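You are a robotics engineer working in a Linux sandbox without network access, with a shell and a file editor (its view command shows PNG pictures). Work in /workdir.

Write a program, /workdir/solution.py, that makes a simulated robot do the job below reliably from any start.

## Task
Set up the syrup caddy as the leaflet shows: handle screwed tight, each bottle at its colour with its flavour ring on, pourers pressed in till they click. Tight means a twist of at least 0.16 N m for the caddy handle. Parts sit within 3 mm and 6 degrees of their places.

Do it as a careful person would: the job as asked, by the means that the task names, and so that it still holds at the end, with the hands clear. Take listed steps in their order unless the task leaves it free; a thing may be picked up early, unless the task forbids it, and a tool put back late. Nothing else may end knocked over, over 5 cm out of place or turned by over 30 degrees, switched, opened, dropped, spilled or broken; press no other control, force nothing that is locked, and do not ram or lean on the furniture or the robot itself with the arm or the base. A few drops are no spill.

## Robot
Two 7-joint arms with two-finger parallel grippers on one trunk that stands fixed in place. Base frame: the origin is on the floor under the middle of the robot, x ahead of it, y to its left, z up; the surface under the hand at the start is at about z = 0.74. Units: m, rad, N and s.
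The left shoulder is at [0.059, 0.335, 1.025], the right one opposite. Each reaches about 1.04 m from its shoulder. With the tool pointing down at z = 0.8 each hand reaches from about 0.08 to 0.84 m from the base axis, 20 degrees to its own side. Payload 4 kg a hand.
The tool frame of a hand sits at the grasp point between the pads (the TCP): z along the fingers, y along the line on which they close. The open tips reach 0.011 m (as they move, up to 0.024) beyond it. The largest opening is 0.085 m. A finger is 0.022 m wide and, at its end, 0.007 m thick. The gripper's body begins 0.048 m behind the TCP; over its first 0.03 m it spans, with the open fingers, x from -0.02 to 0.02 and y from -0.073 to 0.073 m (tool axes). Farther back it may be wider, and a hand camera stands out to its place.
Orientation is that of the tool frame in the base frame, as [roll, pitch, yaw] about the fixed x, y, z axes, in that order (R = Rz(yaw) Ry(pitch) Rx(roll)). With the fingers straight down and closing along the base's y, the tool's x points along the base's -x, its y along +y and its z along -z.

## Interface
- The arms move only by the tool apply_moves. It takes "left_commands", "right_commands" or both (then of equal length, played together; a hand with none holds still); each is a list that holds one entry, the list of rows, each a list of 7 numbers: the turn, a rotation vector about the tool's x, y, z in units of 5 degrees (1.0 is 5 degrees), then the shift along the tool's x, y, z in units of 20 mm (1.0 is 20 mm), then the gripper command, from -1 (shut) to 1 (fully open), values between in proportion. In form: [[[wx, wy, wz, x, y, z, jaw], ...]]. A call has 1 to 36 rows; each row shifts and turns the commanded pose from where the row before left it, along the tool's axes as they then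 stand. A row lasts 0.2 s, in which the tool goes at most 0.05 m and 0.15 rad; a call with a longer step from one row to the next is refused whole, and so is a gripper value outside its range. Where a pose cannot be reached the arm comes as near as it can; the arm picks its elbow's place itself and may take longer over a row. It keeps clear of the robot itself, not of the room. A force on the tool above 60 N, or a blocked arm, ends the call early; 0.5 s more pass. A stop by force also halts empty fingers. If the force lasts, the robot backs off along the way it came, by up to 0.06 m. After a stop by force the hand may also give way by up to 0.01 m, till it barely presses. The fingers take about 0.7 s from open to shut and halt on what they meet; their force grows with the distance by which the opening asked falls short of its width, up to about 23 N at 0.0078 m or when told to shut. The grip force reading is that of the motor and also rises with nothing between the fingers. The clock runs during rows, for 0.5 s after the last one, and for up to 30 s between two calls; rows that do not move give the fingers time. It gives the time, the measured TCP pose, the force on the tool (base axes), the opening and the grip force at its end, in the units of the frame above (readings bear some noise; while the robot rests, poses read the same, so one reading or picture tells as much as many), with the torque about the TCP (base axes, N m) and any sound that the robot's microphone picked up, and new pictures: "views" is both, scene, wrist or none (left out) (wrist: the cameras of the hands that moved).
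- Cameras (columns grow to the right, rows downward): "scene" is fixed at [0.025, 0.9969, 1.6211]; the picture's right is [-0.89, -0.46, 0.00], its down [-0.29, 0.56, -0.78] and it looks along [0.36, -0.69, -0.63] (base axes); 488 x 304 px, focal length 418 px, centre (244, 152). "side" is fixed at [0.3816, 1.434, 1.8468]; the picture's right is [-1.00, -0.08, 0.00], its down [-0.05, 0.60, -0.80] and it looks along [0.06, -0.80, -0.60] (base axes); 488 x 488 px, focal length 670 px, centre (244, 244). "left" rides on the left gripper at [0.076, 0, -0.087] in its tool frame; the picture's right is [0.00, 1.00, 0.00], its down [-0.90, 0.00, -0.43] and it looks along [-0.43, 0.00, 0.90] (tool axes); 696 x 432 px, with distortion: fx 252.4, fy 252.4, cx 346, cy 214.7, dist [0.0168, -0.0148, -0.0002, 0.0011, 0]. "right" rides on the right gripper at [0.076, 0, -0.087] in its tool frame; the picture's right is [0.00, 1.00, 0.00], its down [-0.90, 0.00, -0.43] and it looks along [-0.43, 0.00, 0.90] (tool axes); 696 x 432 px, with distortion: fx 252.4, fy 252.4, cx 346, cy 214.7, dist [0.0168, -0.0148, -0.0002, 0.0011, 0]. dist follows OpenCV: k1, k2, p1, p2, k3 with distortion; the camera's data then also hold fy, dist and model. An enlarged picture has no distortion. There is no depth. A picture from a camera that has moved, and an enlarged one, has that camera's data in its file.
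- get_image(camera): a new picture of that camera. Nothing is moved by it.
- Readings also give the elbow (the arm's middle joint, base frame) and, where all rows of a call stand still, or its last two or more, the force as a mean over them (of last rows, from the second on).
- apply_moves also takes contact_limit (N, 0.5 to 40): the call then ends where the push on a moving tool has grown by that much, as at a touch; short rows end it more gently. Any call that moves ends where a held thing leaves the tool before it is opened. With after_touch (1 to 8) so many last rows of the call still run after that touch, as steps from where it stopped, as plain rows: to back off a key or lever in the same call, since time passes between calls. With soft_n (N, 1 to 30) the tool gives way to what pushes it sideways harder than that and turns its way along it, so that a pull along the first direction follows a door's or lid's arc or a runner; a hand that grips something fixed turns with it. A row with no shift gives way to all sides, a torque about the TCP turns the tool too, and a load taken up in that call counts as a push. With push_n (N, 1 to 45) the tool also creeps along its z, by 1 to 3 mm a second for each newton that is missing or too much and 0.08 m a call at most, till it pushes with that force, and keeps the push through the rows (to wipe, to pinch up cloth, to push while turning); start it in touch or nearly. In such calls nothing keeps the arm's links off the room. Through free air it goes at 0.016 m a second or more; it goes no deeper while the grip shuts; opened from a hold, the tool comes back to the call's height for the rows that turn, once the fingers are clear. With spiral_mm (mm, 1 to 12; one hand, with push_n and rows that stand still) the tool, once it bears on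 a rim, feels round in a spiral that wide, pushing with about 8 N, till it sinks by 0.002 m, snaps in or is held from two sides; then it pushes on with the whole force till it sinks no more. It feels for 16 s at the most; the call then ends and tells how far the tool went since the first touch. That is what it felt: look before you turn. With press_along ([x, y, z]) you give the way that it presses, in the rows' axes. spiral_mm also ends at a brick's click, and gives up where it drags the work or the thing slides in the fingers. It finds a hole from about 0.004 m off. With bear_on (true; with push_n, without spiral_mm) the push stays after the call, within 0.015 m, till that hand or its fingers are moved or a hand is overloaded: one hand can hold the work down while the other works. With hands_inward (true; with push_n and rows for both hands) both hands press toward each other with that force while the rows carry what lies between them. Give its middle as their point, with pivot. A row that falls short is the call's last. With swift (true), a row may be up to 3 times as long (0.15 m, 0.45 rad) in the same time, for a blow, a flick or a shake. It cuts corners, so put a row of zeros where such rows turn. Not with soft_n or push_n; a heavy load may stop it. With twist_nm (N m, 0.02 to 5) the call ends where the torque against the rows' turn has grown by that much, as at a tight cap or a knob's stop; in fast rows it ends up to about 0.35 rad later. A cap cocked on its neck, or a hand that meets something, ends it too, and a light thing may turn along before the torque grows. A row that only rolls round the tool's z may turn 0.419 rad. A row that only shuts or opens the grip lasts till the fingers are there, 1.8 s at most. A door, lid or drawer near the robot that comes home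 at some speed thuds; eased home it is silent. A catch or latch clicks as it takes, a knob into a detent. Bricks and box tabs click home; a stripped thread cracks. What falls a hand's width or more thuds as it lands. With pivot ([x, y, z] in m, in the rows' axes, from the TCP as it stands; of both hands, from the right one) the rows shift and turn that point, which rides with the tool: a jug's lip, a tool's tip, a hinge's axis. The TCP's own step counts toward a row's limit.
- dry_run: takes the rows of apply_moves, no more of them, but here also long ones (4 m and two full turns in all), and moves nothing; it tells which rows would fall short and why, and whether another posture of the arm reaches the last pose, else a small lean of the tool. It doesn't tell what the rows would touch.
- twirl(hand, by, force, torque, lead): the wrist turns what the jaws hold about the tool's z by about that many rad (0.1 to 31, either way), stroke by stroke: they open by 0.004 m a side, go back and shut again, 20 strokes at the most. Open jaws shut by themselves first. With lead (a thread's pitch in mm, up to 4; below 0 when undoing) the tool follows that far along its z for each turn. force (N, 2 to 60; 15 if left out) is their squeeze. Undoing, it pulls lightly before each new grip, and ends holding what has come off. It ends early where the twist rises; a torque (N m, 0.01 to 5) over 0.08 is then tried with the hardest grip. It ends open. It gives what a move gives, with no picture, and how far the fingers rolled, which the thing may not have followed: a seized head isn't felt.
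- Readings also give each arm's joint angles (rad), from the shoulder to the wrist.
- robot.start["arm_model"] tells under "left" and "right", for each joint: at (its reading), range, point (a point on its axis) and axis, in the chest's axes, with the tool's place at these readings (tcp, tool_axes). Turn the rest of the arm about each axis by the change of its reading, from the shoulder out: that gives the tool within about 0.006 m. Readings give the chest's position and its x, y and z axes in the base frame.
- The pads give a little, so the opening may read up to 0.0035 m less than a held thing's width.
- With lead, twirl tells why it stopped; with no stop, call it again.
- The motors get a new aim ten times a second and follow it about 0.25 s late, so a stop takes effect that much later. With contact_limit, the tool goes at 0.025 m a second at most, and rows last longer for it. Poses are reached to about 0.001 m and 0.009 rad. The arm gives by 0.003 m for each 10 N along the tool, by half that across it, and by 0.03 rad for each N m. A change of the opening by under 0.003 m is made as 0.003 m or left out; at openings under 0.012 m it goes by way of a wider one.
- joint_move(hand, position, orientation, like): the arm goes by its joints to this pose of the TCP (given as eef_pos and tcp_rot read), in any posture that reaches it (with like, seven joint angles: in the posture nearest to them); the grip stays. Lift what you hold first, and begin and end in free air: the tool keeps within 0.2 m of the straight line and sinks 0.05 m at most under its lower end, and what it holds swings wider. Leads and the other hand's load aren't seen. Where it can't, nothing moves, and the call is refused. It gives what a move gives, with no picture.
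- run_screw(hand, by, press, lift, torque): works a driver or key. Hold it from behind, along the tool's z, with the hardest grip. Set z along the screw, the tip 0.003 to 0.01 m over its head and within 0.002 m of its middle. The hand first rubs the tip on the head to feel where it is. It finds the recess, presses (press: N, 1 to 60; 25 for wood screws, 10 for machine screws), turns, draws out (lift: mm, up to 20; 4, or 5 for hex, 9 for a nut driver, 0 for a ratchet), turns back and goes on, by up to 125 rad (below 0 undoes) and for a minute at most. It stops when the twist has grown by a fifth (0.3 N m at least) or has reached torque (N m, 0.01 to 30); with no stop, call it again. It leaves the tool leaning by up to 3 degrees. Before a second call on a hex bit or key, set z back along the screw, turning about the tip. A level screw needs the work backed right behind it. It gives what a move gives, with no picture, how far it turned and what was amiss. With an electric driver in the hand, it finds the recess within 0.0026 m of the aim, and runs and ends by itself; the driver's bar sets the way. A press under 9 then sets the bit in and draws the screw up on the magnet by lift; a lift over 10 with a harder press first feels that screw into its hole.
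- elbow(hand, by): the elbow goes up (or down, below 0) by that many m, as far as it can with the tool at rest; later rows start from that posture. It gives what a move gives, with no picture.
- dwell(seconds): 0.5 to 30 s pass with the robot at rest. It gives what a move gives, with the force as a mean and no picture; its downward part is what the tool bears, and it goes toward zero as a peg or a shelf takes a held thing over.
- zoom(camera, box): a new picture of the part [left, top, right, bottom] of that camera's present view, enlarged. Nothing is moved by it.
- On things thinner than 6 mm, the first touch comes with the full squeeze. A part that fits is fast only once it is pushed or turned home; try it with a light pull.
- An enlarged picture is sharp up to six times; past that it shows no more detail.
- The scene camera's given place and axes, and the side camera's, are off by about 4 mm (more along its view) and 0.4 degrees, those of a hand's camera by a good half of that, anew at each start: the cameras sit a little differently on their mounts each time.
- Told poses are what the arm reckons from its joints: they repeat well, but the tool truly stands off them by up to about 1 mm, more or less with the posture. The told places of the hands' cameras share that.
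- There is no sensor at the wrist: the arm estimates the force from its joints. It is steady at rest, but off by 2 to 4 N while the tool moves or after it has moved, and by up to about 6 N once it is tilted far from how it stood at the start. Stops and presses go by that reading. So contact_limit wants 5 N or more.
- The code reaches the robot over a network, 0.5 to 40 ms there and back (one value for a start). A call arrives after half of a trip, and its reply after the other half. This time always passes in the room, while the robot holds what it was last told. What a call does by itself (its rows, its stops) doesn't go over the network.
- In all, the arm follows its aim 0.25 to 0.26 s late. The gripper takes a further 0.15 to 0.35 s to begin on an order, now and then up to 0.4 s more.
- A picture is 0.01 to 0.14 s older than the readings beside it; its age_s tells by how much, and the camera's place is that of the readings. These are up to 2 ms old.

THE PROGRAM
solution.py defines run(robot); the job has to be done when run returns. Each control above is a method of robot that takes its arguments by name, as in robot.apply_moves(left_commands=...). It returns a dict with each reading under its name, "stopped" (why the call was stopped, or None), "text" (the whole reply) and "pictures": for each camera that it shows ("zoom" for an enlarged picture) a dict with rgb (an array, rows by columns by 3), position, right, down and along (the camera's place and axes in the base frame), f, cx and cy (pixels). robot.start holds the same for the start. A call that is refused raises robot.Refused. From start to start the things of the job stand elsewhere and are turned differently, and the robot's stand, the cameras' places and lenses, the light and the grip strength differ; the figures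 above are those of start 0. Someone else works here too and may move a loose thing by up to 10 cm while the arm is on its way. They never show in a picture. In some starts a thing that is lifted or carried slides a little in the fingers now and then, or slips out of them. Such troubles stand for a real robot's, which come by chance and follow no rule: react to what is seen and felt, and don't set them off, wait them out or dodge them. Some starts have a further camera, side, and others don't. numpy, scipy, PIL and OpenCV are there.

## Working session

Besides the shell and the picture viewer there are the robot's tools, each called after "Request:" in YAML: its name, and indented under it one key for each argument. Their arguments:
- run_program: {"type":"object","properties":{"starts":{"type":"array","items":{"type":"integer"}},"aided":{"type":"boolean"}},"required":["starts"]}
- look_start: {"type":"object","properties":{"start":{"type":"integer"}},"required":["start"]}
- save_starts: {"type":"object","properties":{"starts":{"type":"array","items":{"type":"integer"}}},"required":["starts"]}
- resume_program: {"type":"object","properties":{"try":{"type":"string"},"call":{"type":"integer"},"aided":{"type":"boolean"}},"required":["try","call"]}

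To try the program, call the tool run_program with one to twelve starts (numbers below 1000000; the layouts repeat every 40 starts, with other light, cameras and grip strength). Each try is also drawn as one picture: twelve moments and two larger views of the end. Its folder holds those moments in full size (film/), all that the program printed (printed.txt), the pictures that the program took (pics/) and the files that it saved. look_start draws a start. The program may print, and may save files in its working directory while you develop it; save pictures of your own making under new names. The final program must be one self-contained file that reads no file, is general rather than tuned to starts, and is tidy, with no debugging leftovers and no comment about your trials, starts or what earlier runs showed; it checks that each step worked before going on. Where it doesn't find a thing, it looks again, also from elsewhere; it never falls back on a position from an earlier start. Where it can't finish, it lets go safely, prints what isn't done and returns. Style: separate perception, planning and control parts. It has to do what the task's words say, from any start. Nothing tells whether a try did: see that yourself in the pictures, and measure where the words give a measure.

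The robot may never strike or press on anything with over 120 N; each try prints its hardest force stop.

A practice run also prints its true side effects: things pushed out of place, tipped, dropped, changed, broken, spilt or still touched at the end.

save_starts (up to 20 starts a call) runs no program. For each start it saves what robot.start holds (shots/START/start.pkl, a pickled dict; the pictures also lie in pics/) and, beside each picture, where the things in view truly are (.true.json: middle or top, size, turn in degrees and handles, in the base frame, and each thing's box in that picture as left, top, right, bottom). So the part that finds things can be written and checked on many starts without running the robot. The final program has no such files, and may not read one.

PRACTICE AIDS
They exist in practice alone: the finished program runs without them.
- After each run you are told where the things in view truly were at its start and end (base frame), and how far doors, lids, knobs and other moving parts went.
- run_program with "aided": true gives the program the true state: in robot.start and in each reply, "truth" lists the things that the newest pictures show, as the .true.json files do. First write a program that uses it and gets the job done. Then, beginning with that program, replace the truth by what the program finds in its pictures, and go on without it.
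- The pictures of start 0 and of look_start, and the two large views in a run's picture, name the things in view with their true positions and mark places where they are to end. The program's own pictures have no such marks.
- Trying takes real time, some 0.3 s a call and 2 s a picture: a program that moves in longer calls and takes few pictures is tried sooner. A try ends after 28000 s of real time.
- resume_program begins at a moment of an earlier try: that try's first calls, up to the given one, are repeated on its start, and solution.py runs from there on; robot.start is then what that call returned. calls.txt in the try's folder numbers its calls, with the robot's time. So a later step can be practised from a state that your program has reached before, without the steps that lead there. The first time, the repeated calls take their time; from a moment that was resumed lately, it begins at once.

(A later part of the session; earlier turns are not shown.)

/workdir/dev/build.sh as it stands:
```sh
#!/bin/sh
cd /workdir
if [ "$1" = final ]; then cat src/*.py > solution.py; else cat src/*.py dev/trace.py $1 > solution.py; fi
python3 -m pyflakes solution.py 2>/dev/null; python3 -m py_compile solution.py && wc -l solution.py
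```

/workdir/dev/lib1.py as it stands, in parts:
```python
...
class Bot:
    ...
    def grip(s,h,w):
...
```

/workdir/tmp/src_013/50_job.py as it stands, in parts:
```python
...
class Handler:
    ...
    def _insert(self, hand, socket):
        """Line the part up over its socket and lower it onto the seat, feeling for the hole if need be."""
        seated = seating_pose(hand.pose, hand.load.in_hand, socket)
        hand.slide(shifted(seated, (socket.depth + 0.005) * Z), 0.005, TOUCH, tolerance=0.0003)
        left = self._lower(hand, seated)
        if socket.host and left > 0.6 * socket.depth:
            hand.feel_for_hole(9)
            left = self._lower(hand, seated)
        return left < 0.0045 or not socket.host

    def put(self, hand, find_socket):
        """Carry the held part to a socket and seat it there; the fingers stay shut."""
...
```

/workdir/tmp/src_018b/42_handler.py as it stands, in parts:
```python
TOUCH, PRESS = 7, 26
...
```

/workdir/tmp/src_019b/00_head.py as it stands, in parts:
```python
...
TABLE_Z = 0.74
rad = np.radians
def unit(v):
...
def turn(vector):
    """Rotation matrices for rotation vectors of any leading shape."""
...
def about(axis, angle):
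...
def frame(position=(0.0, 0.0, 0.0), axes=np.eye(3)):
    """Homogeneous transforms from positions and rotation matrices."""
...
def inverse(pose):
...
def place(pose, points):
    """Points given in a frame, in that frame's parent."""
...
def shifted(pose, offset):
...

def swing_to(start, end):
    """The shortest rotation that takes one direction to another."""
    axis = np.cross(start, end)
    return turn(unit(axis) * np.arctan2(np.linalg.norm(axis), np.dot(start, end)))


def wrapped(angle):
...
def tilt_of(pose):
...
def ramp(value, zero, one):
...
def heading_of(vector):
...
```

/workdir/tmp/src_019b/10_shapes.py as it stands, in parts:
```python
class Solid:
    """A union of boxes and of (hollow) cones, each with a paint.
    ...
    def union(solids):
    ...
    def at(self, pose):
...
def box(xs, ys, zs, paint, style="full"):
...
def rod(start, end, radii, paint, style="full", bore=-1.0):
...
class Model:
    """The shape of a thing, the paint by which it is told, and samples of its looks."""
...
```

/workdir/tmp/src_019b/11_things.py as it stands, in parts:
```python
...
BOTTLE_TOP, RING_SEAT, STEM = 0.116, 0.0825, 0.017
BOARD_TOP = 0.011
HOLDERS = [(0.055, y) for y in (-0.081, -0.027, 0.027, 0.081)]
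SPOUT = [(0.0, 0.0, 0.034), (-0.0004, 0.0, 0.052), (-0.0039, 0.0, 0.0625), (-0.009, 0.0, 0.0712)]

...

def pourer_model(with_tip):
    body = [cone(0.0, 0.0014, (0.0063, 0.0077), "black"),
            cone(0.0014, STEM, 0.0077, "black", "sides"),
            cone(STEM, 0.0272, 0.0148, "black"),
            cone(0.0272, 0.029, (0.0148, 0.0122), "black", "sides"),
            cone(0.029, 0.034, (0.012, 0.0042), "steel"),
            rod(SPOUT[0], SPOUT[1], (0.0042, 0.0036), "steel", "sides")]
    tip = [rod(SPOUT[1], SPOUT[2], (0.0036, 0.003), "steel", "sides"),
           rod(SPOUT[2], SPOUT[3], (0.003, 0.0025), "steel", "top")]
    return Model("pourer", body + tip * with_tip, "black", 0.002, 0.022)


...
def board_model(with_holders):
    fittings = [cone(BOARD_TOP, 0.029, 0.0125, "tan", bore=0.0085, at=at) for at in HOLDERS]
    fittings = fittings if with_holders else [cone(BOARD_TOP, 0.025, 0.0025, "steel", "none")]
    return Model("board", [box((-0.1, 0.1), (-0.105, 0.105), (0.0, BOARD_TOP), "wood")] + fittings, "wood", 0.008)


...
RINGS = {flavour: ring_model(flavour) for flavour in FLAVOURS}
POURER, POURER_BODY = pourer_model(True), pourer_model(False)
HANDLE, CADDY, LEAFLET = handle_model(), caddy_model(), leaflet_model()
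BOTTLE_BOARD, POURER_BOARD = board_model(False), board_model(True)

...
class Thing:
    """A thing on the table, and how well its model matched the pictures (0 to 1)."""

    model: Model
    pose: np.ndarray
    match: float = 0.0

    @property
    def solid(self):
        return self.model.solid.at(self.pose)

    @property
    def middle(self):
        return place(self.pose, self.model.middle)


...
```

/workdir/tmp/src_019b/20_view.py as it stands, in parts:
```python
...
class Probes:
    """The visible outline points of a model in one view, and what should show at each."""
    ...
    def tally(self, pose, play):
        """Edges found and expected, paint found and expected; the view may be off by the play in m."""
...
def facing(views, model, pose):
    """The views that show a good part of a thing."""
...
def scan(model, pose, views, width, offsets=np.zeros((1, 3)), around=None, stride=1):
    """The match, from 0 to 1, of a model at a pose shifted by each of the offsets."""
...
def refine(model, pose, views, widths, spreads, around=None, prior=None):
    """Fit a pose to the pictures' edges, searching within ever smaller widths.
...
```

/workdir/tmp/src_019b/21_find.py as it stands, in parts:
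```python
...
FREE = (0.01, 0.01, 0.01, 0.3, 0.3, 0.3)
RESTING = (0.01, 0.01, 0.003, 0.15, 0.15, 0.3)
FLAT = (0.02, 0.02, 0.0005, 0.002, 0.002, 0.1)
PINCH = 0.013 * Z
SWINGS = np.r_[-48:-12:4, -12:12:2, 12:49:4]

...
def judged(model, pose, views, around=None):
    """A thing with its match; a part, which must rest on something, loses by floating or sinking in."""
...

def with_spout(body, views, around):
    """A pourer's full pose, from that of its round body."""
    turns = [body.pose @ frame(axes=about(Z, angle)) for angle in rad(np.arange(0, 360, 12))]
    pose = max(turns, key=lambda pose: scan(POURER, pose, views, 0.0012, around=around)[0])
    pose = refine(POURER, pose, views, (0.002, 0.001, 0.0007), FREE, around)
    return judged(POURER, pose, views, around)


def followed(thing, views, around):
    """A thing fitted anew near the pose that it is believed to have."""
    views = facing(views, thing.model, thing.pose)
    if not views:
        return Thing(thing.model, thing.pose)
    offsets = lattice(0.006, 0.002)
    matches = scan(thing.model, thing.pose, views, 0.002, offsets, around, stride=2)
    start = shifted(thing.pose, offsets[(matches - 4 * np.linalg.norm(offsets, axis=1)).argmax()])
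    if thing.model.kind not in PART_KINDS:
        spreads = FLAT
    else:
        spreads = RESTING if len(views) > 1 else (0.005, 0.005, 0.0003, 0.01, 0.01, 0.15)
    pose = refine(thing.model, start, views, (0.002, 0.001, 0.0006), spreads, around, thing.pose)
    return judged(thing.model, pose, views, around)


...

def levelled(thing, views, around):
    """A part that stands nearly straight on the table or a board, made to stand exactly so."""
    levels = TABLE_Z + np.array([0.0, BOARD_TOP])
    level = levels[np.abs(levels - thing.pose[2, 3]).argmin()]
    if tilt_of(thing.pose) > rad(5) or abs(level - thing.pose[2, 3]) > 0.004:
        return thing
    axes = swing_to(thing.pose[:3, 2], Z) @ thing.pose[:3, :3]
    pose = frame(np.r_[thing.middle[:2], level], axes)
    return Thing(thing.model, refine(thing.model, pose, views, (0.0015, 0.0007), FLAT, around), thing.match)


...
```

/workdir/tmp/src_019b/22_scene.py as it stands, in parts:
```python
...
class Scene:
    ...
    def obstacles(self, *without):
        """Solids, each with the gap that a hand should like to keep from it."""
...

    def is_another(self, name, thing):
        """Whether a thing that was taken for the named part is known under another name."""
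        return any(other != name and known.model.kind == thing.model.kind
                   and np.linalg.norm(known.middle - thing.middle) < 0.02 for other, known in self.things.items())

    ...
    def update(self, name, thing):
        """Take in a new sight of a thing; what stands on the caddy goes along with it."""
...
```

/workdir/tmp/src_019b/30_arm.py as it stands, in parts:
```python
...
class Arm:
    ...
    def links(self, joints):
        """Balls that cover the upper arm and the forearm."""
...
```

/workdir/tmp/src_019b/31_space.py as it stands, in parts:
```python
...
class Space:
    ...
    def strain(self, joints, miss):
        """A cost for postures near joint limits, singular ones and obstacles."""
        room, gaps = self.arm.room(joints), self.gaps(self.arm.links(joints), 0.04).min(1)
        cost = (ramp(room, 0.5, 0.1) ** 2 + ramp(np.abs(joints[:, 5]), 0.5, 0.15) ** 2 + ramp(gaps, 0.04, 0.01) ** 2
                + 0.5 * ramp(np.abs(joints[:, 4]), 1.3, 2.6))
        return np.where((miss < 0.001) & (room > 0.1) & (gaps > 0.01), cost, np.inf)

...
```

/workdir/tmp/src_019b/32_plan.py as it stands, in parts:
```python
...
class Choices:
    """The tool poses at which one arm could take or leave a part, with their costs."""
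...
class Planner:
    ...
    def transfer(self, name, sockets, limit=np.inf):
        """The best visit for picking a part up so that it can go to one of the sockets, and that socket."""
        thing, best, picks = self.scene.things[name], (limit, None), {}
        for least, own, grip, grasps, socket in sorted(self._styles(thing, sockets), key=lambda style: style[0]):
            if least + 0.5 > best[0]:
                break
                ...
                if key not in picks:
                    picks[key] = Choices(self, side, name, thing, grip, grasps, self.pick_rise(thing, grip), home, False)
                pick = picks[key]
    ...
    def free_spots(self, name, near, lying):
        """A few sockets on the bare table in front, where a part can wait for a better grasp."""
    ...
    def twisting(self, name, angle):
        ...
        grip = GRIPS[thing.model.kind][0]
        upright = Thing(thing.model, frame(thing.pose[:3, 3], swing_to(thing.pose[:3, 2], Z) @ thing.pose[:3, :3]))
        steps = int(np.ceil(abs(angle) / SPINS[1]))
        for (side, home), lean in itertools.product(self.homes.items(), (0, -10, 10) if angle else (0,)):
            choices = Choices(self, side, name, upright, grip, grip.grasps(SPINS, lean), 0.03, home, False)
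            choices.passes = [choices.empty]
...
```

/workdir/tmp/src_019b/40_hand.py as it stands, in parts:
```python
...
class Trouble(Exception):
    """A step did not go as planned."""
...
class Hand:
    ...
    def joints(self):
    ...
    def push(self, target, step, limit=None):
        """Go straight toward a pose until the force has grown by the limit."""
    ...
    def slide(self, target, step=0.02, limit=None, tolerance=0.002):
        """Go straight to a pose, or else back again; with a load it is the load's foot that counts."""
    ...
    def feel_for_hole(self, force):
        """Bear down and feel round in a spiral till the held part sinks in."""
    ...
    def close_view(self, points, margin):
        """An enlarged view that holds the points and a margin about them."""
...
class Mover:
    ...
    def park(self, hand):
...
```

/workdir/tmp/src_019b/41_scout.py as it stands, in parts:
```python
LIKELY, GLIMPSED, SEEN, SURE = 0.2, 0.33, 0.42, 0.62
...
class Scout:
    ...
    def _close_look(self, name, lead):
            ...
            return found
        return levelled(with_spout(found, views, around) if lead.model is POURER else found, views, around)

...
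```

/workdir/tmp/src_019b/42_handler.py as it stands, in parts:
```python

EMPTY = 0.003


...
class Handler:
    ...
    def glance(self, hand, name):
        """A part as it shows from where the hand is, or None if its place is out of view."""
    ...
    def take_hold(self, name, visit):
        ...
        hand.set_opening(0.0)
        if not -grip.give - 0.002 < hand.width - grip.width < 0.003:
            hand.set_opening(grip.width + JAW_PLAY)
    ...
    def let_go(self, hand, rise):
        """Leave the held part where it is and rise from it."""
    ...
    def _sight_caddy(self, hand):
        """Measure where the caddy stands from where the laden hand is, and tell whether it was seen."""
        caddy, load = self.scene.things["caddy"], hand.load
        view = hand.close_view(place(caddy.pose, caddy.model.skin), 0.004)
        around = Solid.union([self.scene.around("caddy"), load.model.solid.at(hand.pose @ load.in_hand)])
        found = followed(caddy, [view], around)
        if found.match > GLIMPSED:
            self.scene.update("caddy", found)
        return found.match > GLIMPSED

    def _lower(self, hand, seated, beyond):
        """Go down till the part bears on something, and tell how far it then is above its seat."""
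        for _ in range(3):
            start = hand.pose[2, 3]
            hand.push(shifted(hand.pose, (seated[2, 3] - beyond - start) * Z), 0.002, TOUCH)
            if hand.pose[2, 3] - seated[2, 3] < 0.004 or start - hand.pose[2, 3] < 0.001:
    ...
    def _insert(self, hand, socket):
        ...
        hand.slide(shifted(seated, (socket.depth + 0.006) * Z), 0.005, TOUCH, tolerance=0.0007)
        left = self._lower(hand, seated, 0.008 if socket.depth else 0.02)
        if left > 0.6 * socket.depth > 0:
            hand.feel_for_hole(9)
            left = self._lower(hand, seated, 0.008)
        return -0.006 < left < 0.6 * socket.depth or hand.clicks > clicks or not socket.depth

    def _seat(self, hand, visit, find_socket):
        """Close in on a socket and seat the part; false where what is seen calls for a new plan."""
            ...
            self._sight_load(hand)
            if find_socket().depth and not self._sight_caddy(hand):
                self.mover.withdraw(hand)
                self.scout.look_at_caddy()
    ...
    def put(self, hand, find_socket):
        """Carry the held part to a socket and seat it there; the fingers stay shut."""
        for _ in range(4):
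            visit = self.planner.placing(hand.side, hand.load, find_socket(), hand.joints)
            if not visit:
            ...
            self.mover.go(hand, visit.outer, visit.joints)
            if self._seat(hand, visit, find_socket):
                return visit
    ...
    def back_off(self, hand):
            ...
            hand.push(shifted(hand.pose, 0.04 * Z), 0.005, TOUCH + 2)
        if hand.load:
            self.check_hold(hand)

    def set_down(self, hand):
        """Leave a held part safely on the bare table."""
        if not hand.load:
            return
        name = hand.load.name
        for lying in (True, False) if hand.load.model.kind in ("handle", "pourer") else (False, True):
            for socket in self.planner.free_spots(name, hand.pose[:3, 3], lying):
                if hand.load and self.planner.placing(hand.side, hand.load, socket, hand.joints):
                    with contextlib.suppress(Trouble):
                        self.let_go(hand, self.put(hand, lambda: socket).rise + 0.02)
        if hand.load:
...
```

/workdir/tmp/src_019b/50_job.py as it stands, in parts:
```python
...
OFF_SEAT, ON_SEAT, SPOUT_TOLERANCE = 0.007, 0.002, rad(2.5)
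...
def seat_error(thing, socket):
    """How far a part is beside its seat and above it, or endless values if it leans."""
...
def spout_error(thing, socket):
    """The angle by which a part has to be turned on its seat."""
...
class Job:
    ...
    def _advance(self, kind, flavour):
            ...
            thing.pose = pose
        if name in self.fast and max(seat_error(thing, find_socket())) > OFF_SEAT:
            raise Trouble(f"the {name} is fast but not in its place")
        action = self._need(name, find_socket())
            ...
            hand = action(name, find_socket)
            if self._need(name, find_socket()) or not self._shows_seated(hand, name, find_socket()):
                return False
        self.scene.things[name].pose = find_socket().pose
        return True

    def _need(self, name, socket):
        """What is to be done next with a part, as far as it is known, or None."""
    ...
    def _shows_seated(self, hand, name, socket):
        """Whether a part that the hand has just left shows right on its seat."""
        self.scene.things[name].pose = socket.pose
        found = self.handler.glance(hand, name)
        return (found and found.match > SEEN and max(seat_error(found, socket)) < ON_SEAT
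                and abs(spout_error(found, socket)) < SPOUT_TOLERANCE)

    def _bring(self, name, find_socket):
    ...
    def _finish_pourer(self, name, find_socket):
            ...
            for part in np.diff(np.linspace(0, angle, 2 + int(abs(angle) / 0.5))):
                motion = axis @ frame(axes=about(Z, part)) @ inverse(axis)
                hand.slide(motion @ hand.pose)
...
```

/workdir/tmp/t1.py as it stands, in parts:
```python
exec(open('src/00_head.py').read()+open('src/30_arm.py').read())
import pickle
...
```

```bash
cd /workdir && sed -n '358,397p;436,510p' runs/019_start11/log.txt | grep -v "\. apply" | cut -c1-190
```

```text
1039.1 #438  > _advance =================== pourer cherry
1040.4 #439   = route 2 legs 
1054.4 #444   = refound pourer/bla m0.61 [ 0.79   -0.2508  0.752 ] t96 h27 ERR[ 2.   1.2 -2. ] t95 y31 
1063.9 #445   = route 2 legs 
1074.8 #448   = refound pourer/bla m0.57 [ 0.7868 -0.2531  0.7514] t91 h29 ERR[-1.2 -1.1 -2.6] t95 y31 
1074.8 #448   = _close_look pourer 1 pourer/bla m0.63 [ 0.7864 -0.2537  0.75  ] t94 h28 ERR[-1.6 -1.7 -4. ] t95 y31 (2.2s)
1074.8 #448   = transfer right h0.022 at [ 0.774 -0.256  0.773] lean 11 cam+0.1 out [0.   0.   0.04] -> caddy [ 0.587 -0.143  0.862] 
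1074.8 #448   > pick pourer 1
1082.2 #451    = followed pourer/bla m0.66 [ 0.7899 -0.2517  0.75  ] t95 h28 ERR[ 1.9  0.3 -4. ] t95 y31 d[3.6 1.9 0. ] 
1088.6 #455    MOVED syrup caddy leaflet [ 0.886 -0.029  0.873] -> [ 0.879 -0.025  0.873] tilt 0
1088.6 #456    = fit_held pourer/bla m0.85 [ 0.7893 -0.2518  0.7927] t96 h28 ERR[ 1.3  0.2 -1.3] t96 y30 d[ 0.7  0.1 -3.3] 1.9deg 
1088.6 #456   > put 
1088.6 #456    = placing right h0.022 at [ 0.588 -0.163  0.884] lean 92 cam-1.0 out [0.    0.    0.039] 
1089.8 #457    = route 2 legs 
1098.4 #460    = fit_held pourer/bla m0.79 [ 0.5875 -0.144   0.9366] t0 h80 ERR[-0.5  1.   1.6] t2 y68 d[-0.5 -0.1 -0.3] 0.2deg 
1098.4 #461    = followed caddy/lab m0.00 [ 0.5794 -0.0475  0.7644] t0 h0 ERR[-0.6  2.5  2.4] t0 y0 d[0. 0. 0.] 
1098.4 #461    > look_round [ 0.5864 -0.0475  0.7723]
1113.7 #466     = followed caddy/lab m0.87 [ 0.5802 -0.0505  0.764 ] t0 h0 ERR[ 0.2 -0.5  2. ] t0 y0 d[ 0.8 -3.  -0.4] 
1113.7 #466     = followed board/woo m0.83 [ 0.6261 -0.3215  0.7398] t0 h0 d[ 1.4 -2.5  0. ] 
1113.7 #466    = placing right h0.022 at [ 0.585 -0.165  0.883] lean 92 cam-1.0 out [0.    0.    0.039] 
1126.5 #469    = fit_held pourer/bla m0.86 [ 0.5876 -0.147   0.9352] t1 h70 ERR[-0.4  0.   0.2] t2 y58 d[ 1.3 -0.1 -1.2] 0.9deg 
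1126.5 #470    = followed caddy/lab m0.00 [ 0.5802 -0.0505  0.764 ] t0 h0 ERR[ 0.2 -0.5  2. ] t0 y0 d[0. 0. 0.] 
1126.5 #470    > look_round [ 0.5872 -0.0505  0.772 ]
1142.3 #475     = followed caddy/lab m0.87 [ 0.5803 -0.0506  0.7636] t0 h0 ERR[ 0.3 -0.6  1.6] t0 y0 d[ 0.1 -0.1 -0.3] 
1142.3 #475     = followed board/woo m0.82 [ 0.6261 -0.3216  0.7398] t0 h1 d[-0.1 -0.1 -0. ] 
1142.3 #475    = placing right h0.022 at [ 0.585 -0.165  0.884] lean 92 cam-1.0 out [0.    0.    0.039] 
1155.2 #478    = fit_held pourer/bla m0.85 [ 0.5875 -0.1473  0.9351] t0 h70 ERR[-0.5 -0.3  0.1] t1 y58 d[ 0.6  0.1 -0.5] 0.2deg 
1155.2 #479    = followed caddy/lab m0.00 [ 0.5803 -0.0506  0.7636] t0 h0 ERR[ 0.3 -0.6  1.6] t0 y0 d[0. 0. 0.] 
1155.2 #479    > look_round [ 0.5874 -0.0506  0.7716]
1170.8 #484     = followed caddy/lab m0.87 [ 0.5804 -0.0507  0.7633] t0 h0 ERR[ 0.4 -0.7  1.3] t0 y0 d[ 0.  -0.1 -0.3] 
1170.8 #484     = followed board/woo m0.82 [ 0.6257 -0.3218  0.7398] t0 h1 d[-0.4 -0.2 -0. ] 
1170.8 #484    = placing right h0.022 at [ 0.585 -0.164  0.884] lean 92 cam-1.0 out [0.    0.    0.039] 
1183.7 #487    = fit_held pourer/bla m0.86 [ 0.5879 -0.1472  0.9357] t0 h70 ERR[-0.1 -0.2 -0.3] t1 y58 d[ 0.4 -0.  -0.4] 0.1deg 
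1183.7 #488    = followed caddy/lab m0.00 [ 0.5804 -0.0507  0.7633] t0 h0 ERR[ 0.4 -0.7  1.3] t0 y0 d[0. 0. 0.] 
1183.7 #488    > look_round [ 0.5874 -0.0507  0.7713]
1199.5 #493     = followed caddy/lab m0.87 [ 0.5804 -0.0505  0.763 ] t0 h0 ERR[ 0.4 -0.5  1. ] t0 y0 d[-0.   0.2 -0.3] 
1199.5 #493     = followed board/woo m0.84 [ 0.6256 -0.3214  0.7398] t0 h1 d[-0.   0.4  0. ] 
1199.5 #493    !! TROUBLE in put no way was found to put the pourer 1 in its place
1199.5 #493  > make_safe 
1267.4 #531   > set_down 
1267.4 #531  > _advance =================== pourer cherry
1275.5 #535   = _close_look pourer 1 pourer/bla m0.67 [ 0.4238 -0.1397  0.754 ] t89 h180 ERR[-2.2  0.3 -1. ] t90 y180 
1275.5 #535   = transfer right h0.022 at [ 0.438 -0.14   0.771] lean 1 cam+0.0 out [0.   0.   0.04] -> caddy [ 0.588 -0.146  0.86 ] (1.9s)
1275.5 #535   > pick pourer 1
1278.8 #536    = route 2 legs 
1287.1 #540    = followed pourer/bla m0.89 [ 0.4272 -0.1395  0.7541] t90 h180 ERR[ 1.2  0.5 -0.9] t90 y180 d[3.4 0.1 0.2] 
1294.2 #547    = fit_held pourer/bla m0.90 [ 0.4273 -0.1398  0.7952] t90 h180 ERR[0.3 0.2 1.2] t90 y180 d[ 0.7 -0.2 -1.5] 0.4deg 
1294.2 #547   > put 
1294.2 #547    = placing right h0.022 at [ 0.576 -0.156  0.882] lean 90 cam+1.0 out [0.    0.    0.039] 
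1294.2 #547    = route 3 legs 
1294.2 #547    REFUSED joint_move {'hand': 'right', 'position': [0.4824596089542714, -0.1459210246504694, 0.9690514383490586], 'like': [-0.8546136727898654, 0.501273733978421, -1.27794992684
1294.2 #547    !! TROUBLE in travel joint_move was refused: it found no way there; nothing moved
1307.7 #552    = fit_held pourer/bla m0.52 [ 0.5875 -0.1461  0.9352] t0 h-0 ERR[-0.5 -0.1  0.2] t1 y7 d[0.5 0.3 0.2] 0.1deg 
1307.7 #553    = followed caddy/lab m0.00 [ 0.5804 -0.0505  0.763 ] t0 h0 ERR[ 0.4 -0.5  1. ] t0 y0 d[0. 0. 0.] 
1307.7 #553    > look_round [ 0.5874 -0.0505  0.771 ]
1307.7 #553     = route 2 legs 
1326.9 #559     = followed caddy/lab m0.85 [ 0.5809 -0.0494  0.7628] t0 h0 ERR[0.9 0.6 0.8] t0 y0 d[ 0.6  1.1 -0.2] 
1326.9 #559     = followed board/woo m0.84 [0.6259 0.2009 0.7397] t0 h2 d[ 0.1  1.2 -0. ] 
1326.9 #559     = followed board/woo m0.83 [ 0.627  -0.3211  0.7398] t0 h0 d[ 1.3  0.3 -0.1] 
1326.9 #559    = placing right h0.022 at [ 0.576 -0.155  0.881] lean 90 cam+1.0 out [0.    0.    0.039] 
1330.8 #560    = route 2 legs 
1341.6 #563    = fit_held pourer/bla m0.89 [ 0.5892 -0.1464  0.9359] t0 h-1 ERR[ 1.2 -1.4  0.9] t1 y8 d[0.5 1.5 0.1] 0.7deg 
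1341.6 #564    = followed caddy/lab m0.00 [ 0.5809 -0.0494  0.7628] t0 h0 ERR[0.9 0.6 0.8] t0 y0 d[0. 0. 0.] 
1341.6 #564    > look_round [ 0.5879 -0.0494  0.7708]
1341.6 #564     = route 2 legs 
1359.5 #570     = followed caddy/lab m0.87 [ 0.5804 -0.0505  0.7626] t0 h0 ERR[ 0.4 -0.5  0.6] t0 y0 d[-0.5 -1.1 -0.2] 
1359.5 #570     = followed board/woo m0.84 [ 0.6256 -0.3213  0.7398] t0 h0 d[-1.4 -0.1  0. ] 
1359.5 #570    = placing right h0.022 at [ 0.575 -0.155  0.881] lean 90 cam+1.0 out [0.    0.    0.039] 
1363.4 #571    = route 2 legs 
1374.3 #574    = fit_held pourer/bla m0.89 [ 0.5882 -0.1458  0.9348] t0 h-0 ERR[ 1.2 -1.8  0.8] t1 y8 d[-0.6  0.3 -0.2] 0.2deg 
1374.3 #575    = followed caddy/lab m0.00 [ 0.5804 -0.0505  0.7626] t0 h0 ERR[ 0.4 -0.5  0.6] t0 y0 d[0. 0. 0.] 
1374.3 #575    > look_round [ 0.5874 -0.0505  0.7706]
1374.3 #575     = route 2 legs 
1392.1 #581     = followed caddy/lab m0.87 [ 0.5806 -0.0503  0.7625] t0 h0 ERR[ 0.6 -0.3  0.5] t0 y0 d[ 0.2  0.2 -0.1] 
1392.1 #581     = followed board/woo m0.82 [0.6267 0.2007 0.7398] t0 h2 d[0.7 1.  0. ] 
1392.1 #581     = followed board/woo m0.84 [ 0.6268 -0.3216  0.7398] t0 h0 d[ 1.2 -0.4  0. ] 
1392.1 #581    = placing right h0.022 at [ 0.575 -0.155  0.881] lean 90 cam+1.0 out [0.    0.    0.039] 
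1396.1 #582    = route 2 legs 
1407.0 #585    = fit_held pourer/bla m0.89 [ 0.5884 -0.1454  0.9354] t0 h-0 ERR[ 0.4 -2.4  1.4] t1 y8 d[0.2 0.4 0. ] 0.1deg 
1407.0 #586    = followed caddy/lab m0.00 [ 0.5806 -0.0503  0.7625] t0 h0 ERR[ 0.6 -0.3  0.5] t0 y0 d[0. 0. 0.] 
1407.0 #586    > look_round [ 0.5877 -0.0502  0.7705]
1407.0 #586     = route 2 legs 
1425.0 #592     = followed caddy/lab m0.88 [ 0.5801 -0.0506  0.7623] t0 h0 ERR[ 0.1 -0.6  0.3] t0 y0 d[-0.6 -0.3 -0.2] 
1425.0 #592     = followed board/woo m0.86 [ 0.6241 -0.3201  0.7399] t0 h0 d[-2.6  1.6  0.1] 
1425.0 #592    !! TROUBLE in put no way was found to put the pourer 1 in its place
1425.0 #592  > make_safe 
1425.0 #592   > set_down 
1425.0 #592   > set_down 
1425.0 #592    = placing right h0.022 at [ 0.411 -0.233  0.771] lean 2 cam+0.0 out [0.    0.    0.022] 
1425.0 #592    > put 
1425.0 #592     = placing right h0.022 at [ 0.411 -0.233  0.771] lean 2 cam+0.0 out [0.    0.    0.022] 
1432.5 #595     = fit_held pourer/bla m0.39 [ 0.3957 -0.2308  0.7772] t90 h-180 ERR[-0.3  2.2  1.2] t91 y181 d[-0.1 -0.1 -0. ] 0.1deg 
1433.7 #597     = fit_held pourer/bla m0.55 [ 0.3956 -0.2312  0.7692] t88 h180 ERR[-0.4  1.8  2.2] t91 y180 d[ 0.4 -0.6  0.3] 1.8deg 
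1436.4 #599     = _lower 1.4 mm 
1439.5 #602  > _advance =================== pourer cherry
1446.9 #606   = _close_look pourer 1 pourer/bla m0.86 [ 0.3985 -0.2333  0.7541] t90 h180 ERR[ 1.5 -0.3 -0.9] t90 y180 
1446.9 #606   = transfer right h0.022 at [ 0.413 -0.233  0.771] lean 0 cam+0.0 out [0.   0.   0.04] -> caddy [ 0.587 -0.146  0.86 ] (1.8s)
1446.9 #606   > pick pourer 1
1453.6 #609    = followed pourer/bla m0.91 [ 0.3986 -0.2331  0.7542] t90 h-180 ERR[ 1.6 -0.1 -0.8] t90 y180 d[0.1 0.2 0.2] 
1458.9 #614    = fit_held pourer/bla m0.93 [ 0.3982 -0.2333  0.7959] t90 h180 ERR[ 0.2 -0.3  0.9] t90 y180 d[ 0.6  0.  -0.9] 0.4deg 
1458.9 #614   > put 
1458.9 #614    = placing right h0.022 at [ 0.588 -0.162  0.881] lean 89 cam+1.0 out [0.    0.    0.039] 
1458.9 #614    = route 2 legs 
1465.1 #617    = fit_held pourer/bla m0.77 [ 0.5882 -0.1457  0.934 ] t0 h59 ERR[ 0.2 -0.7 -1. ] t1 y61 d[-0.3  0.7  0.1] 0.6deg 
1465.1 #618    = followed caddy/lab m0.71 [ 0.5797 -0.0486  0.7623] t0 h0 ERR[-0.3  1.4  0.3] t0 y0 d[-0.4  2.  -0. ] 
1467.0 #620    = fit_held pourer/bla m0.86 [ 0.5872 -0.1439  0.928 ] t1 h59 ERR[ 1.2 -0.9 -1. ] t1 y62 d[ 0.2  0.7 -0.5] 0.4deg 
```

```bash
cd /workdir && ls runs/019_start9 | head -20; grep -m3 joint_move runs/019_start9/calls.txt | cut -c1-400; sed -n 140,172p runs/019_start9/log.txt | grep -v "\. apply" | cut -c1-330
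```

```text
calls.txt
film
film.png
fits
log.txt
pics
printed.txt
solution.py
5 8.1 s joint_move
6 10.2 s joint_move
8 13.1 s joint_move
 499.4 #156    = _lower -3.4 mm 
 501.5 #158  > _advance =================== bottle grape
 511.2 #163   = _close_look grape bottle bottle/gra m0.82 [0.3388 0.0205 0.7612] t90 h-180 ERR[-1.2  0.5 -0.8] t90 y0 
 511.2 #163   = transfer right h0.104 at [0.281 0.02  0.768] lean 60 cam+0.9 out [0.    0.    0.047] -> caddy [0.537 0.148 0.759] 
 511.2 #163   > pick grape bottle
 517.5 #165    = route 3 legs 
 521.7 #166    REFUSED joint_move {'hand': 'right', 'position': [0.2812230037348762, 0.020060668559084338, 0.8552146598552709], 'like': [1.69570209786932, 0.7933854296441445, -0.0077881064038811815, 2.184719202407537, -1.7830854517952062, -1.0802652123514054, 0.1834423168150131], 'orientation': [3.1415926535766374, -1.0474667946
 521.7 #166    !! TROUBLE in travel joint_move was refused: it found no way there; nothing moved
 524.2 #167    REFUSED joint_move {'hand': 'right', 'position': [0.2812230037348762, 0.020060668559084338, 0.8552146598552709], 'like': [1.69570209786932, 0.7933854296441445, -0.0077881064038811815, 2.184719202407537, -1.7830854517952062, -1.0802652123514054, 0.1834423168150131], 'orientation': [3.1415926535766374, -1.0474667946
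 524.2 #167    !! TROUBLE in travel joint_move was refused: it found no way there; nothing moved
 525.8 #168    REFUSED joint_move {'hand': 'right', 'position': [0.2812230037348762, 0.020060668559084338, 0.8552146598552709], 'like': [1.69570209786932, 0.7933854296441445, -0.0077881064038811815, 2.184719202407537, -1.7830854517952062, -1.0802652123514054, 0.1834423168150131], 'orientation': [3.1415926535766374, -1.0474667946
 525.8 #168    !! TROUBLE in travel joint_move was refused: it found no way there; nothing moved
 525.8 #168  > make_safe 
 525.8 #168   > set_down 
 528.2 #169   > set_down 
 528.2 #169  > _advance =================== bottle grape
 528.2 #169   = route 2 legs 
 539.6 #174   = _close_look grape bottle bottle/gra m0.85 [0.3397 0.0193 0.7605] t90 h-180 ERR[-0.3 -0.7 -1.5] t90 y0 
 539.6 #174   = transfer right h0.104 at [0.283 0.019 0.769] lean 50 cam+0.8 out [0.    0.    0.047] -> caddy [0.537 0.148 0.759] 
 539.6 #174   > pick grape bottle
 541.3 #175    = route 2 legs 
 549.4 #178    = followed bottle/gra m0.84 [0.3399 0.0212 0.7604] t90 h-180 ERR[-0.1  1.2 -1.6] t90 y0 d[ 0.2  2.  -0.1] 
 555.6 #183    = fit_held bottle/gra m0.81 [0.3405 0.0217 0.8062] t90 h-179 ERR[ 0.5  0.7 -2.8] t90 y-1 d[-0.4 -0.5  1.1] 0.2deg 
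 555.6 #183   > put 
 555.6 #183    = placing right h0.104 at [0.528 0.149 0.874] lean 39 cam-0.6 out [0.008 0.008 0.063] 
 555.6 #183    = route 3 legs 
 555.6 #183    REFUSED joint_move {'hand': 'right', 'position': [0.16020357026025822, 0.12231431417193339, 0.9645261716856435], 'like': [1.4689605505981485, 0.14958467228870206, 0.16331487661864055, 2.2105939264068843, -0.3734621361699895, 0.18559178703759877, 0.7776488029556414], 'orientation': [2.90198397699175, -0.56795253699
 555.6 #183    !! TROUBLE in travel joint_move was refused: it found no way there; nothing moved
 568.8 #188    = fit_held bottle/gra m0.83 [0.5465 0.1568 0.881 ] t0 h-10 ERR[ 2.5 -1.2 -1. ] t1 y111 d[-2.3  0.7  1.3] 0.9deg 
 568.8 #189    = followed caddy/lab m0.93 [0.5306 0.0488 0.7617] t0 h-0 ERR[ 0.6 -1.2 -0.3] t0 y0 d[ 1.4 -2.7  0.2] 
```

View /workdir/start0/pics/000_side.png

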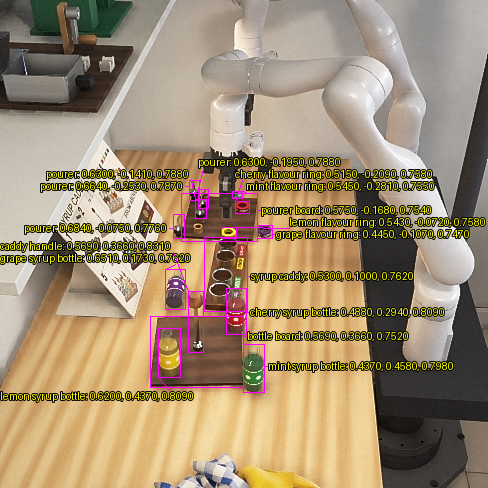

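```bash
cd /workdir && python - <<'EOF'
import re
def sub(f, a, b):
    s=open(f).read(); assert s.count(a)==1, (f, a, s.count(a)); open(f,'w').write(s.replace(a,b))

# --- spout model
sub('src/11_things.py', '''SPOUT = [(0.0, 0.0, 0.034), (-0.0004, 0.0, 0.052), (-0.0039, 0.0, 0.0625), (-0.009, 0.0, 0.0712)]''',
'''SPOUT = np.array([(0.0, 0.0, 0.034), (-0.0004, 0.0, 0.052), (-0.0039, 0.0, 0.0625), (-0.009, 0.0, 0.0712)])''')
sub('src/11_things.py', '''def pourer_model(with_tip):
''', '''def spout_end():
    """The bent part of a pourer's spout; its mouth counts double in a fit."""
    mouth = rod(SPOUT[3] - 1e-5 * unit(SPOUT[3] - SPOUT[2]), SPOUT[3], 0.0026, "steel", "top")
    return [rod(SPOUT[1], SPOUT[2], (0.0036, 0.003), "steel", "sides"),
            rod(SPOUT[2], SPOUT[3], (0.003, 0.0026), "steel", "sides"), mouth, mouth]


def pourer_model(with_end):
''')
sub('src/11_things.py', '''    tip = [rod(SPOUT[1], SPOUT[2], (0.0036, 0.003), "steel", "sides"),
           rod(SPOUT[2], SPOUT[3], (0.003, 0.0025), "steel", "top")]
    return Model("pourer", body + tip * with_tip, "black", 0.002, 0.022)''',
'''    return Model("pourer", body + spout_end() * with_end, "black", 0.002, 0.022)''')
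sub('src/11_things.py', '''POURER, POURER_BODY = pourer_model(True), pourer_model(False)
''', '''POURER, POURER_BODY = pourer_model(True), pourer_model(False)
SPOUT_END = Model("spout", spout_end(), "black", 0.001, 0.06)
''')

sub('src/21_find.py', '''PINCH = 0.013 * Z
''', '''UNTURNED = (0.003, 0.003, 0.001, 0.0001, 0.0001, 0.0001)
PINCH = 0.013 * Z
''')
sub('src/21_find.py', '''def with_spout(body, views, around):
    """A pourer's full pose, from that of its round body."""
    turns = [body.pose @ frame(axes=about(Z, angle)) for angle in rad(np.arange(0, 360, 12))]
    pose = max(turns, key=lambda pose: scan(POURER, pose, views, 0.0012, around=around)[0])
    pose = refine(POURER, pose, views, (0.002, 0.001, 0.0007), FREE, around)
    return judged(POURER, pose, views, around)
''', '''def spout_turn(pose, views, around):
    """By how much an upright pourer is turned: in each view, the way in which its spout bends off its body."""
    bodies = [refine(POURER_BODY, pose, [view], (0.0015, 0.0008, 0.0005), UNTURNED, around) for view in views]

    def edge_share(angle):
        totals = np.array([0.0, 4.0])
        for view, body in zip(views, bodies):
            probes = Probes(SPOUT_END, spun(body, angle), view)
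            totals += probes.tally(spun(body, angle), 0.001)[:2] if len(probes.points) else 0.0
        return totals[0] / totals[1]

    angles, lifts = rad(np.arange(0, 360, 8)), np.outer(np.linspace(-0.001, 0.0005, 11), Z)
    shares = np.array([edge_share(angle) for angle in angles])
    angles = angles[(np.roll(shares, 1) + shares + np.roll(shares, -1)).argmax()] + rad(np.arange(-14, 15))
    matches = np.array([sum(scan(SPOUT_END, spun(body, angle), [view], 0.0002, lifts)
                            for view, body in zip(views, bodies)) for angle in angles])
    return np.average(angles, weights=np.maximum(matches - matches.max() + 0.04, 0).sum(1))


def with_spout(body, views, around):
    """A pourer's full pose, from that of its round body."""
    if tilt_of(body.pose) < UPRIGHT:
        pose = frame(body.middle - POURER.middle)
        return Thing(POURER, spun(pose, spout_turn(pose, views, around)), body.match)
    turns = [spun(body.pose, angle) for angle in rad(np.arange(0, 360, 12))]
    pose = max(turns, key=lambda pose: scan(POURER, pose, views, 0.0012, around=around)[0])
    return judged(POURER, refine(POURER, pose, views, (0.002, 0.001, 0.0007), FREE, around), views, around)
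''')
sub('src/21_find.py', '''SWINGS = ''', '''UPRIGHT = rad(5)
SWINGS = ''')
sub('src/00_head.py', '''def swing_to(start, end):''', '''def spun(pose, angle):
    """A pose turned about its own z."""
    return pose @ frame(axes=about(Z, angle))


def swing_to(start, end):''')
sub('src/21_find.py', '''        spreads = RESTING if len(views) > 1 else (0.005, 0.005, 0.0003, 0.01, 0.01, 0.15)''',
'''        swivel = 0.005 + 0.15 * np.sin(tilt_of(thing.pose))
        spreads = RESTING if len(views) > 1 else (0.005, 0.005, 0.0003, 0.01, 0.01, swivel)''')
sub('src/21_find.py', '''def levelled(thing, views, around):
    """A part that stands nearly straight on the table or a board, made to stand exactly so."""
    levels = TABLE_Z + np.array([0.0, BOARD_TOP])
    level = levels[np.abs(levels - thing.pose[2, 3]).argmin()]
    if tilt_of(thing.pose) > rad(5) or abs(level - thing.pose[2, 3]) > 0.004:
        return thing
    axes = swing_to(thing.pose[:3, 2], Z) @ thing.pose[:3, :3]
    pose = frame(np.r_[thing.middle[:2], level], axes)
    return Thing(thing.model, refine(thing.model, pose, views, (0.0015, 0.0007), FLAT, around), thing.match)
''', '''def levelled(thing, level, views, around):
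    """A part that stands nearly straight at about a level, made to stand exactly so."""
    if tilt_of(thing.pose) > UPRIGHT or abs(level - thing.pose[2, 3]) > 0.007:
        return thing
    pose = frame(np.r_[thing.middle[:2], level], swing_to(thing.pose[:3, 2], Z) @ thing.pose[:3, :3])
    pose = refine(thing.model, pose, views, (0.003, 0.0015, 0.0007), FLAT, around)
    return Thing(thing.model, pose, thing.match)
''')
sub('src/22_scene.py', '''    def is_another(''', '''    def level_under(self, point):
        """The height of the board or table under a point."""
        boards = [place(inverse(thing.pose), point) for thing in self.things.values() if thing.model.kind == "board"]
        return TABLE_Z + BOARD_TOP * any((np.abs(local[:2]) < BOARD_HALVES).all() for local in boards)

    def is_another(''')
sub('src/11_things.py', '''BOARD_TOP = 0.011
''', '''BOARD_TOP, BOARD_HALVES = 0.011, (0.1, 0.105)
''')
sub('src/11_things.py', '''    return Model("board", [box((-0.1, 0.1), (-0.105, 0.105), (0.0, BOARD_TOP), "wood")] + fittings, "wood", 0.008)''',
'''    plank = box(*np.outer(BOARD_HALVES, (-1, 1)), (0.0, BOARD_TOP), "wood")
    return Model("board", [plank] + fittings, "wood", 0.008)''')
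sub('src/41_scout.py', '''        return levelled(with_spout(found, views, around) if lead.model is POURER else found, views, around)''',
'''        found = levelled(found, self.scene.level_under(found.middle), views, around)
        return with_spout(found, views, around) if lead.model is POURER else found''')

# --- planning: keep the wrist off the middle of the robot
sub('src/31_space.py', '''        room, gaps = self.arm.room(joints), self.gaps(self.arm.links(joints), 0.04).min(1)
        cost = (ramp(room, 0.5, 0.1) ** 2 + ramp(np.abs(joints[:, 5]), 0.5, 0.15) ** 2 + ramp(gaps, 0.04, 0.01) ** 2
                + 0.5 * ramp(np.abs(joints[:, 4]), 1.3, 2.6))''',
'''        links = self.arm.links(joints)
        room, gaps = self.arm.room(joints), self.gaps(links, 0.04).min(1)
        cost = (ramp(room, 0.5, 0.1) ** 2 + ramp(np.abs(joints[:, 5]), 0.5, 0.15) ** 2 + ramp(gaps, 0.04, 0.01) ** 2
                + 0.5 * ramp(np.abs(joints[:, 4]), 1.3, 2.6) + 2 * ramp(np.linalg.norm(links[:, -1, :2], axis=1), 0.15, 0.0))''')
sub('src/31_space.py', '''singular ones and obstacles."""''', '''singular ones, obstacles and the robot's own middle."""''')

# --- handling
sub('src/42_handler.py', '''        """Measure where the caddy stands from where the laden hand is, and tell whether it was seen."""
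        caddy, load = self.scene.things["caddy"], hand.load
        view = hand.close_view(place(caddy.pose, caddy.model.skin), 0.004)
        around = Solid.union([self.scene.around("caddy"), load.model.solid.at(hand.pose @ load.in_hand)])
        found = followed(caddy, [view], around)
        if found.match > GLIMPSED:
            self.scene.update("caddy", found)
        return found.match > GLIMPSED
''', '''        """Measure where the caddy stands from where the laden hand is; false if it should show and does not."""
        caddy, load = self.scene.things["caddy"], hand.load
        views = facing([hand.close_view(place(caddy.pose, CADDY.skin), 0.004)], CADDY, caddy.pose)
        around = Solid.union([self.scene.around("caddy"), load.model.solid.at(hand.pose @ load.in_hand)])
        found = followed(caddy, views, around)
        if found.match > GLIMPSED:
            self.scene.update("caddy", found)
        return found.match > GLIMPSED or not views
''')
sub('src/42_handler.py', '''    def _lower(self, hand, seated, beyond):
        """Go down till the part bears on something, and tell how far it then is above its seat."""
        for _ in range(3):
            start = hand.pose[2, 3]
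            hand.push(shifted(hand.pose, (seated[2, 3] - beyond - start) * Z), 0.002, TOUCH)''',
'''    def _lower(self, hand, seated):
        """Go down till the part bears on something, and tell how far it then is above its seat."""
        for _ in range(3):
            start = hand.pose[2, 3]
            hand.push(shifted(hand.pose, (seated[2, 3] - OVERRUN - start) * Z), 0.002, TOUCH)''')
sub('src/42_handler.py', '''        left = self._lower(hand, seated, 0.008 if socket.depth else 0.02)
        if left > 0.6 * socket.depth > 0:
            hand.feel_for_hole(9)
            left = self._lower(hand, seated, 0.008)
        return -0.006 < left < 0.6 * socket.depth or hand.clicks > clicks or not socket.depth

    def _seat(self, hand, visit, find_socket):''', '''        left = self._lower(hand, seated)
        if left > 0.6 * socket.depth > 0:
            hand.feel_for_hole(9)
            left = self._lower(hand, seated)
        return 0.003 - OVERRUN < left < 0.6 * socket.depth or hand.clicks > clicks or not socket.depth

    def _seat(self, hand, visit, find_socket, wary):''')
sub('src/42_handler.py', '''EMPTY = 0.003
''', '''EMPTY, OVERRUN = 0.003, 0.016
''')
sub('src/42_handler.py', '''            if find_socket().depth and not self._sight_caddy(hand):
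''', '''            if find_socket().depth and not hand.load.grip.fits(hand.width):
                raise Trouble(f"the {hand.load.name} has slid in the fingers")
            if find_socket().depth and not self._sight_caddy(hand) and wary:
''')
sub('src/42_handler.py', '''        for _ in range(4):
            visit = self.planner.placing''', '''        for plans in range(5):
            visit = self.planner.placing''')
sub('src/42_handler.py', '''            if self._seat(hand, visit, find_socket):''', '''            if self._seat(hand, visit, find_socket, wary=plans < 2):''')
sub('src/42_handler.py', '''        if not -grip.give - 0.002 < hand.width - grip.width < 0.003:''', '''        if not grip.fits(hand.width):''')
sub('src/32_plan.py', '''    @property
    def open_shape(self):''', '''    def fits(self, opening):
        """Whether shut fingers are as far apart as this hold would have them."""
        return -self.give - 0.002 < opening - self.width < 0.003

    @property
    def open_shape(self):''')
sub('src/42_handler.py', '''        if hand.load:
            hand.push(shifted(hand.pose, (TABLE_Z - hand.pose[2, 3]) * Z), 0.01, TOUCH)
            self.let_go(hand, 0.05)''', '''        if hand.load:
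            self._set_down_anyhow(hand)

    def _set_down_anyhow(self, hand):
        """Lower a part over a bare spot with the fingers pointing down, however it hangs in them."""
        load = hand.load
        with contextlib.suppress(Trouble):
            self.mover.park(hand)
            for socket in self.planner.free_spots(load.name, hand.pose[:3, 3], True)[:1]:
                way = place(socket.pose, load.model.middle) - place(hand.pose @ load.in_hand, load.model.middle)
                hand.slide(shifted(hand.pose, way * (1, 1, 0)), limit=TOUCH + 2)
        hand.push(shifted(hand.pose, (TABLE_Z - hand.pose[2, 3]) * Z), 0.01, TOUCH)
        self.let_go(hand, 0.05)''')

# --- job
sub('src/50_job.py', '''        if name in self.fast and max(seat_error(thing, find_socket())) > OFF_SEAT:
            raise''', '''        if max(seat_error(thing, find_socket())) < OFF_SEAT:
            thing.pose = spun(find_socket().pose, -spout_error(thing, find_socket()))
        elif name in self.fast:
            raise''')
sub('src/50_job.py', '''            if self._need(name, find_socket()) or not self._shows_seated(hand, name, find_socket()):
                return False
        self.scene.things[name].pose = find_socket().pose
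        return True
''', '''            return not self._need(name, find_socket()) and self._shows_seated(hand, name, find_socket())
        return True
''')
sub('src/50_job.py', '''        """Whether a part that the hand has just left shows right on its seat."""
        self.scene.things[name].pose = socket.pose
        found = self.handler.glance(hand, name)
        return (found and found.match > SEEN and max(seat_error(found, socket)) < ON_SEAT
                and abs(spout_error(found, socket)) < SPOUT_TOLERANCE)
''', '''        """Whether one picture shows a part right on its seat; it takes two to tell a spout's turn."""
        self.scene.things[name].pose = socket.pose
        found = not socket.keyed and self.handler.glance(hand, name)
        return bool(found) and found.match > SEEN and max(seat_error(found, socket)) < ON_SEAT
''')
sub('src/32_plan.py', '''        upright = Thing(thing.model, frame(thing.pose[:3, 3], swing_to(thing.pose[:3, 2], Z) @ thing.pose[:3, :3]))
''', '')
sub('src/32_plan.py', '''Choices(self, side, name, upright, grip,''', '''Choices(self, side, name, thing, grip,''')
sub('src/50_job.py', '''                motion = axis @ frame(axes=about(Z, part)) @ inverse(axis)''', '''                motion = spun(axis, part) @ inverse(axis)''')
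EOF
cat > tmp/t24.py <<'EOF'
exec(open('/workdir/dev/pv.py').read())
cases=pickle.load(open('/workdir/tmp/spouts.pkl','rb')); res=[]
for f,p,x in cases:
    V,T,A,_=load(f); t0=time.time()
    b=Thing(POURER_BODY,p,0.9); b=levelled(b,TABLE_Z+BOARD_TOP,V,A); r=with_spout(b,V,A)
    res.append([np.degrees(wrapped(heading_of(r.pose[:3,0])-rad(x['yaw']+90))),p[2,3]>0.84,x['tilt'],np.degrees(tilt_of(p)),time.time()-t0])
R=np.array(res)
for name,c in (('seated',(R[:,1]>0)&(R[:,2]==0)),('seated tilted',(R[:,1]>0)&(R[:,2]>0)),('board',(R[:,1]==0)&(R[:,2]<2)),('board tilted',(R[:,1]==0)&(R[:,2]>=2))):
    if c.any(): print(name,c.sum(),np.percentile(np.abs(R[c,0]),[50,90,100]).round(1),'fit tilt',np.percentile(R[c,3],[50,90,100]).round(1),R[c,4].mean())
EOF
export OMP_NUM_THREADS=1 OPENBLAS_NUM_THREADS=1; python tmp/t24.py
```

```text
seated 63 [0.5 1.2 1.8] fit tilt [0.3 0.6 1.6] 0.34553984611753435
board 59 [0.5 1.1 2. ] fit tilt [0.2 0.6 0.8] 0.3451384164519229
```

```bash
cd /workdir && dev/build.sh && python -m pyflakes solution.py 2>/dev/null | head; python -c "import ast;ast.parse(open('solution.py').read())"; awk 'length>120{print FILENAME": "FNR}' src/*.py; nproc; free -g | head -2
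```

```text
2314 solution.py
src/31_space.py: 62
src/32_plan.py: 168
src/42_handler.py: 32
2
               total        used        free      shared  buff/cache   available
Mem:               3           0           3           0           0           3
```

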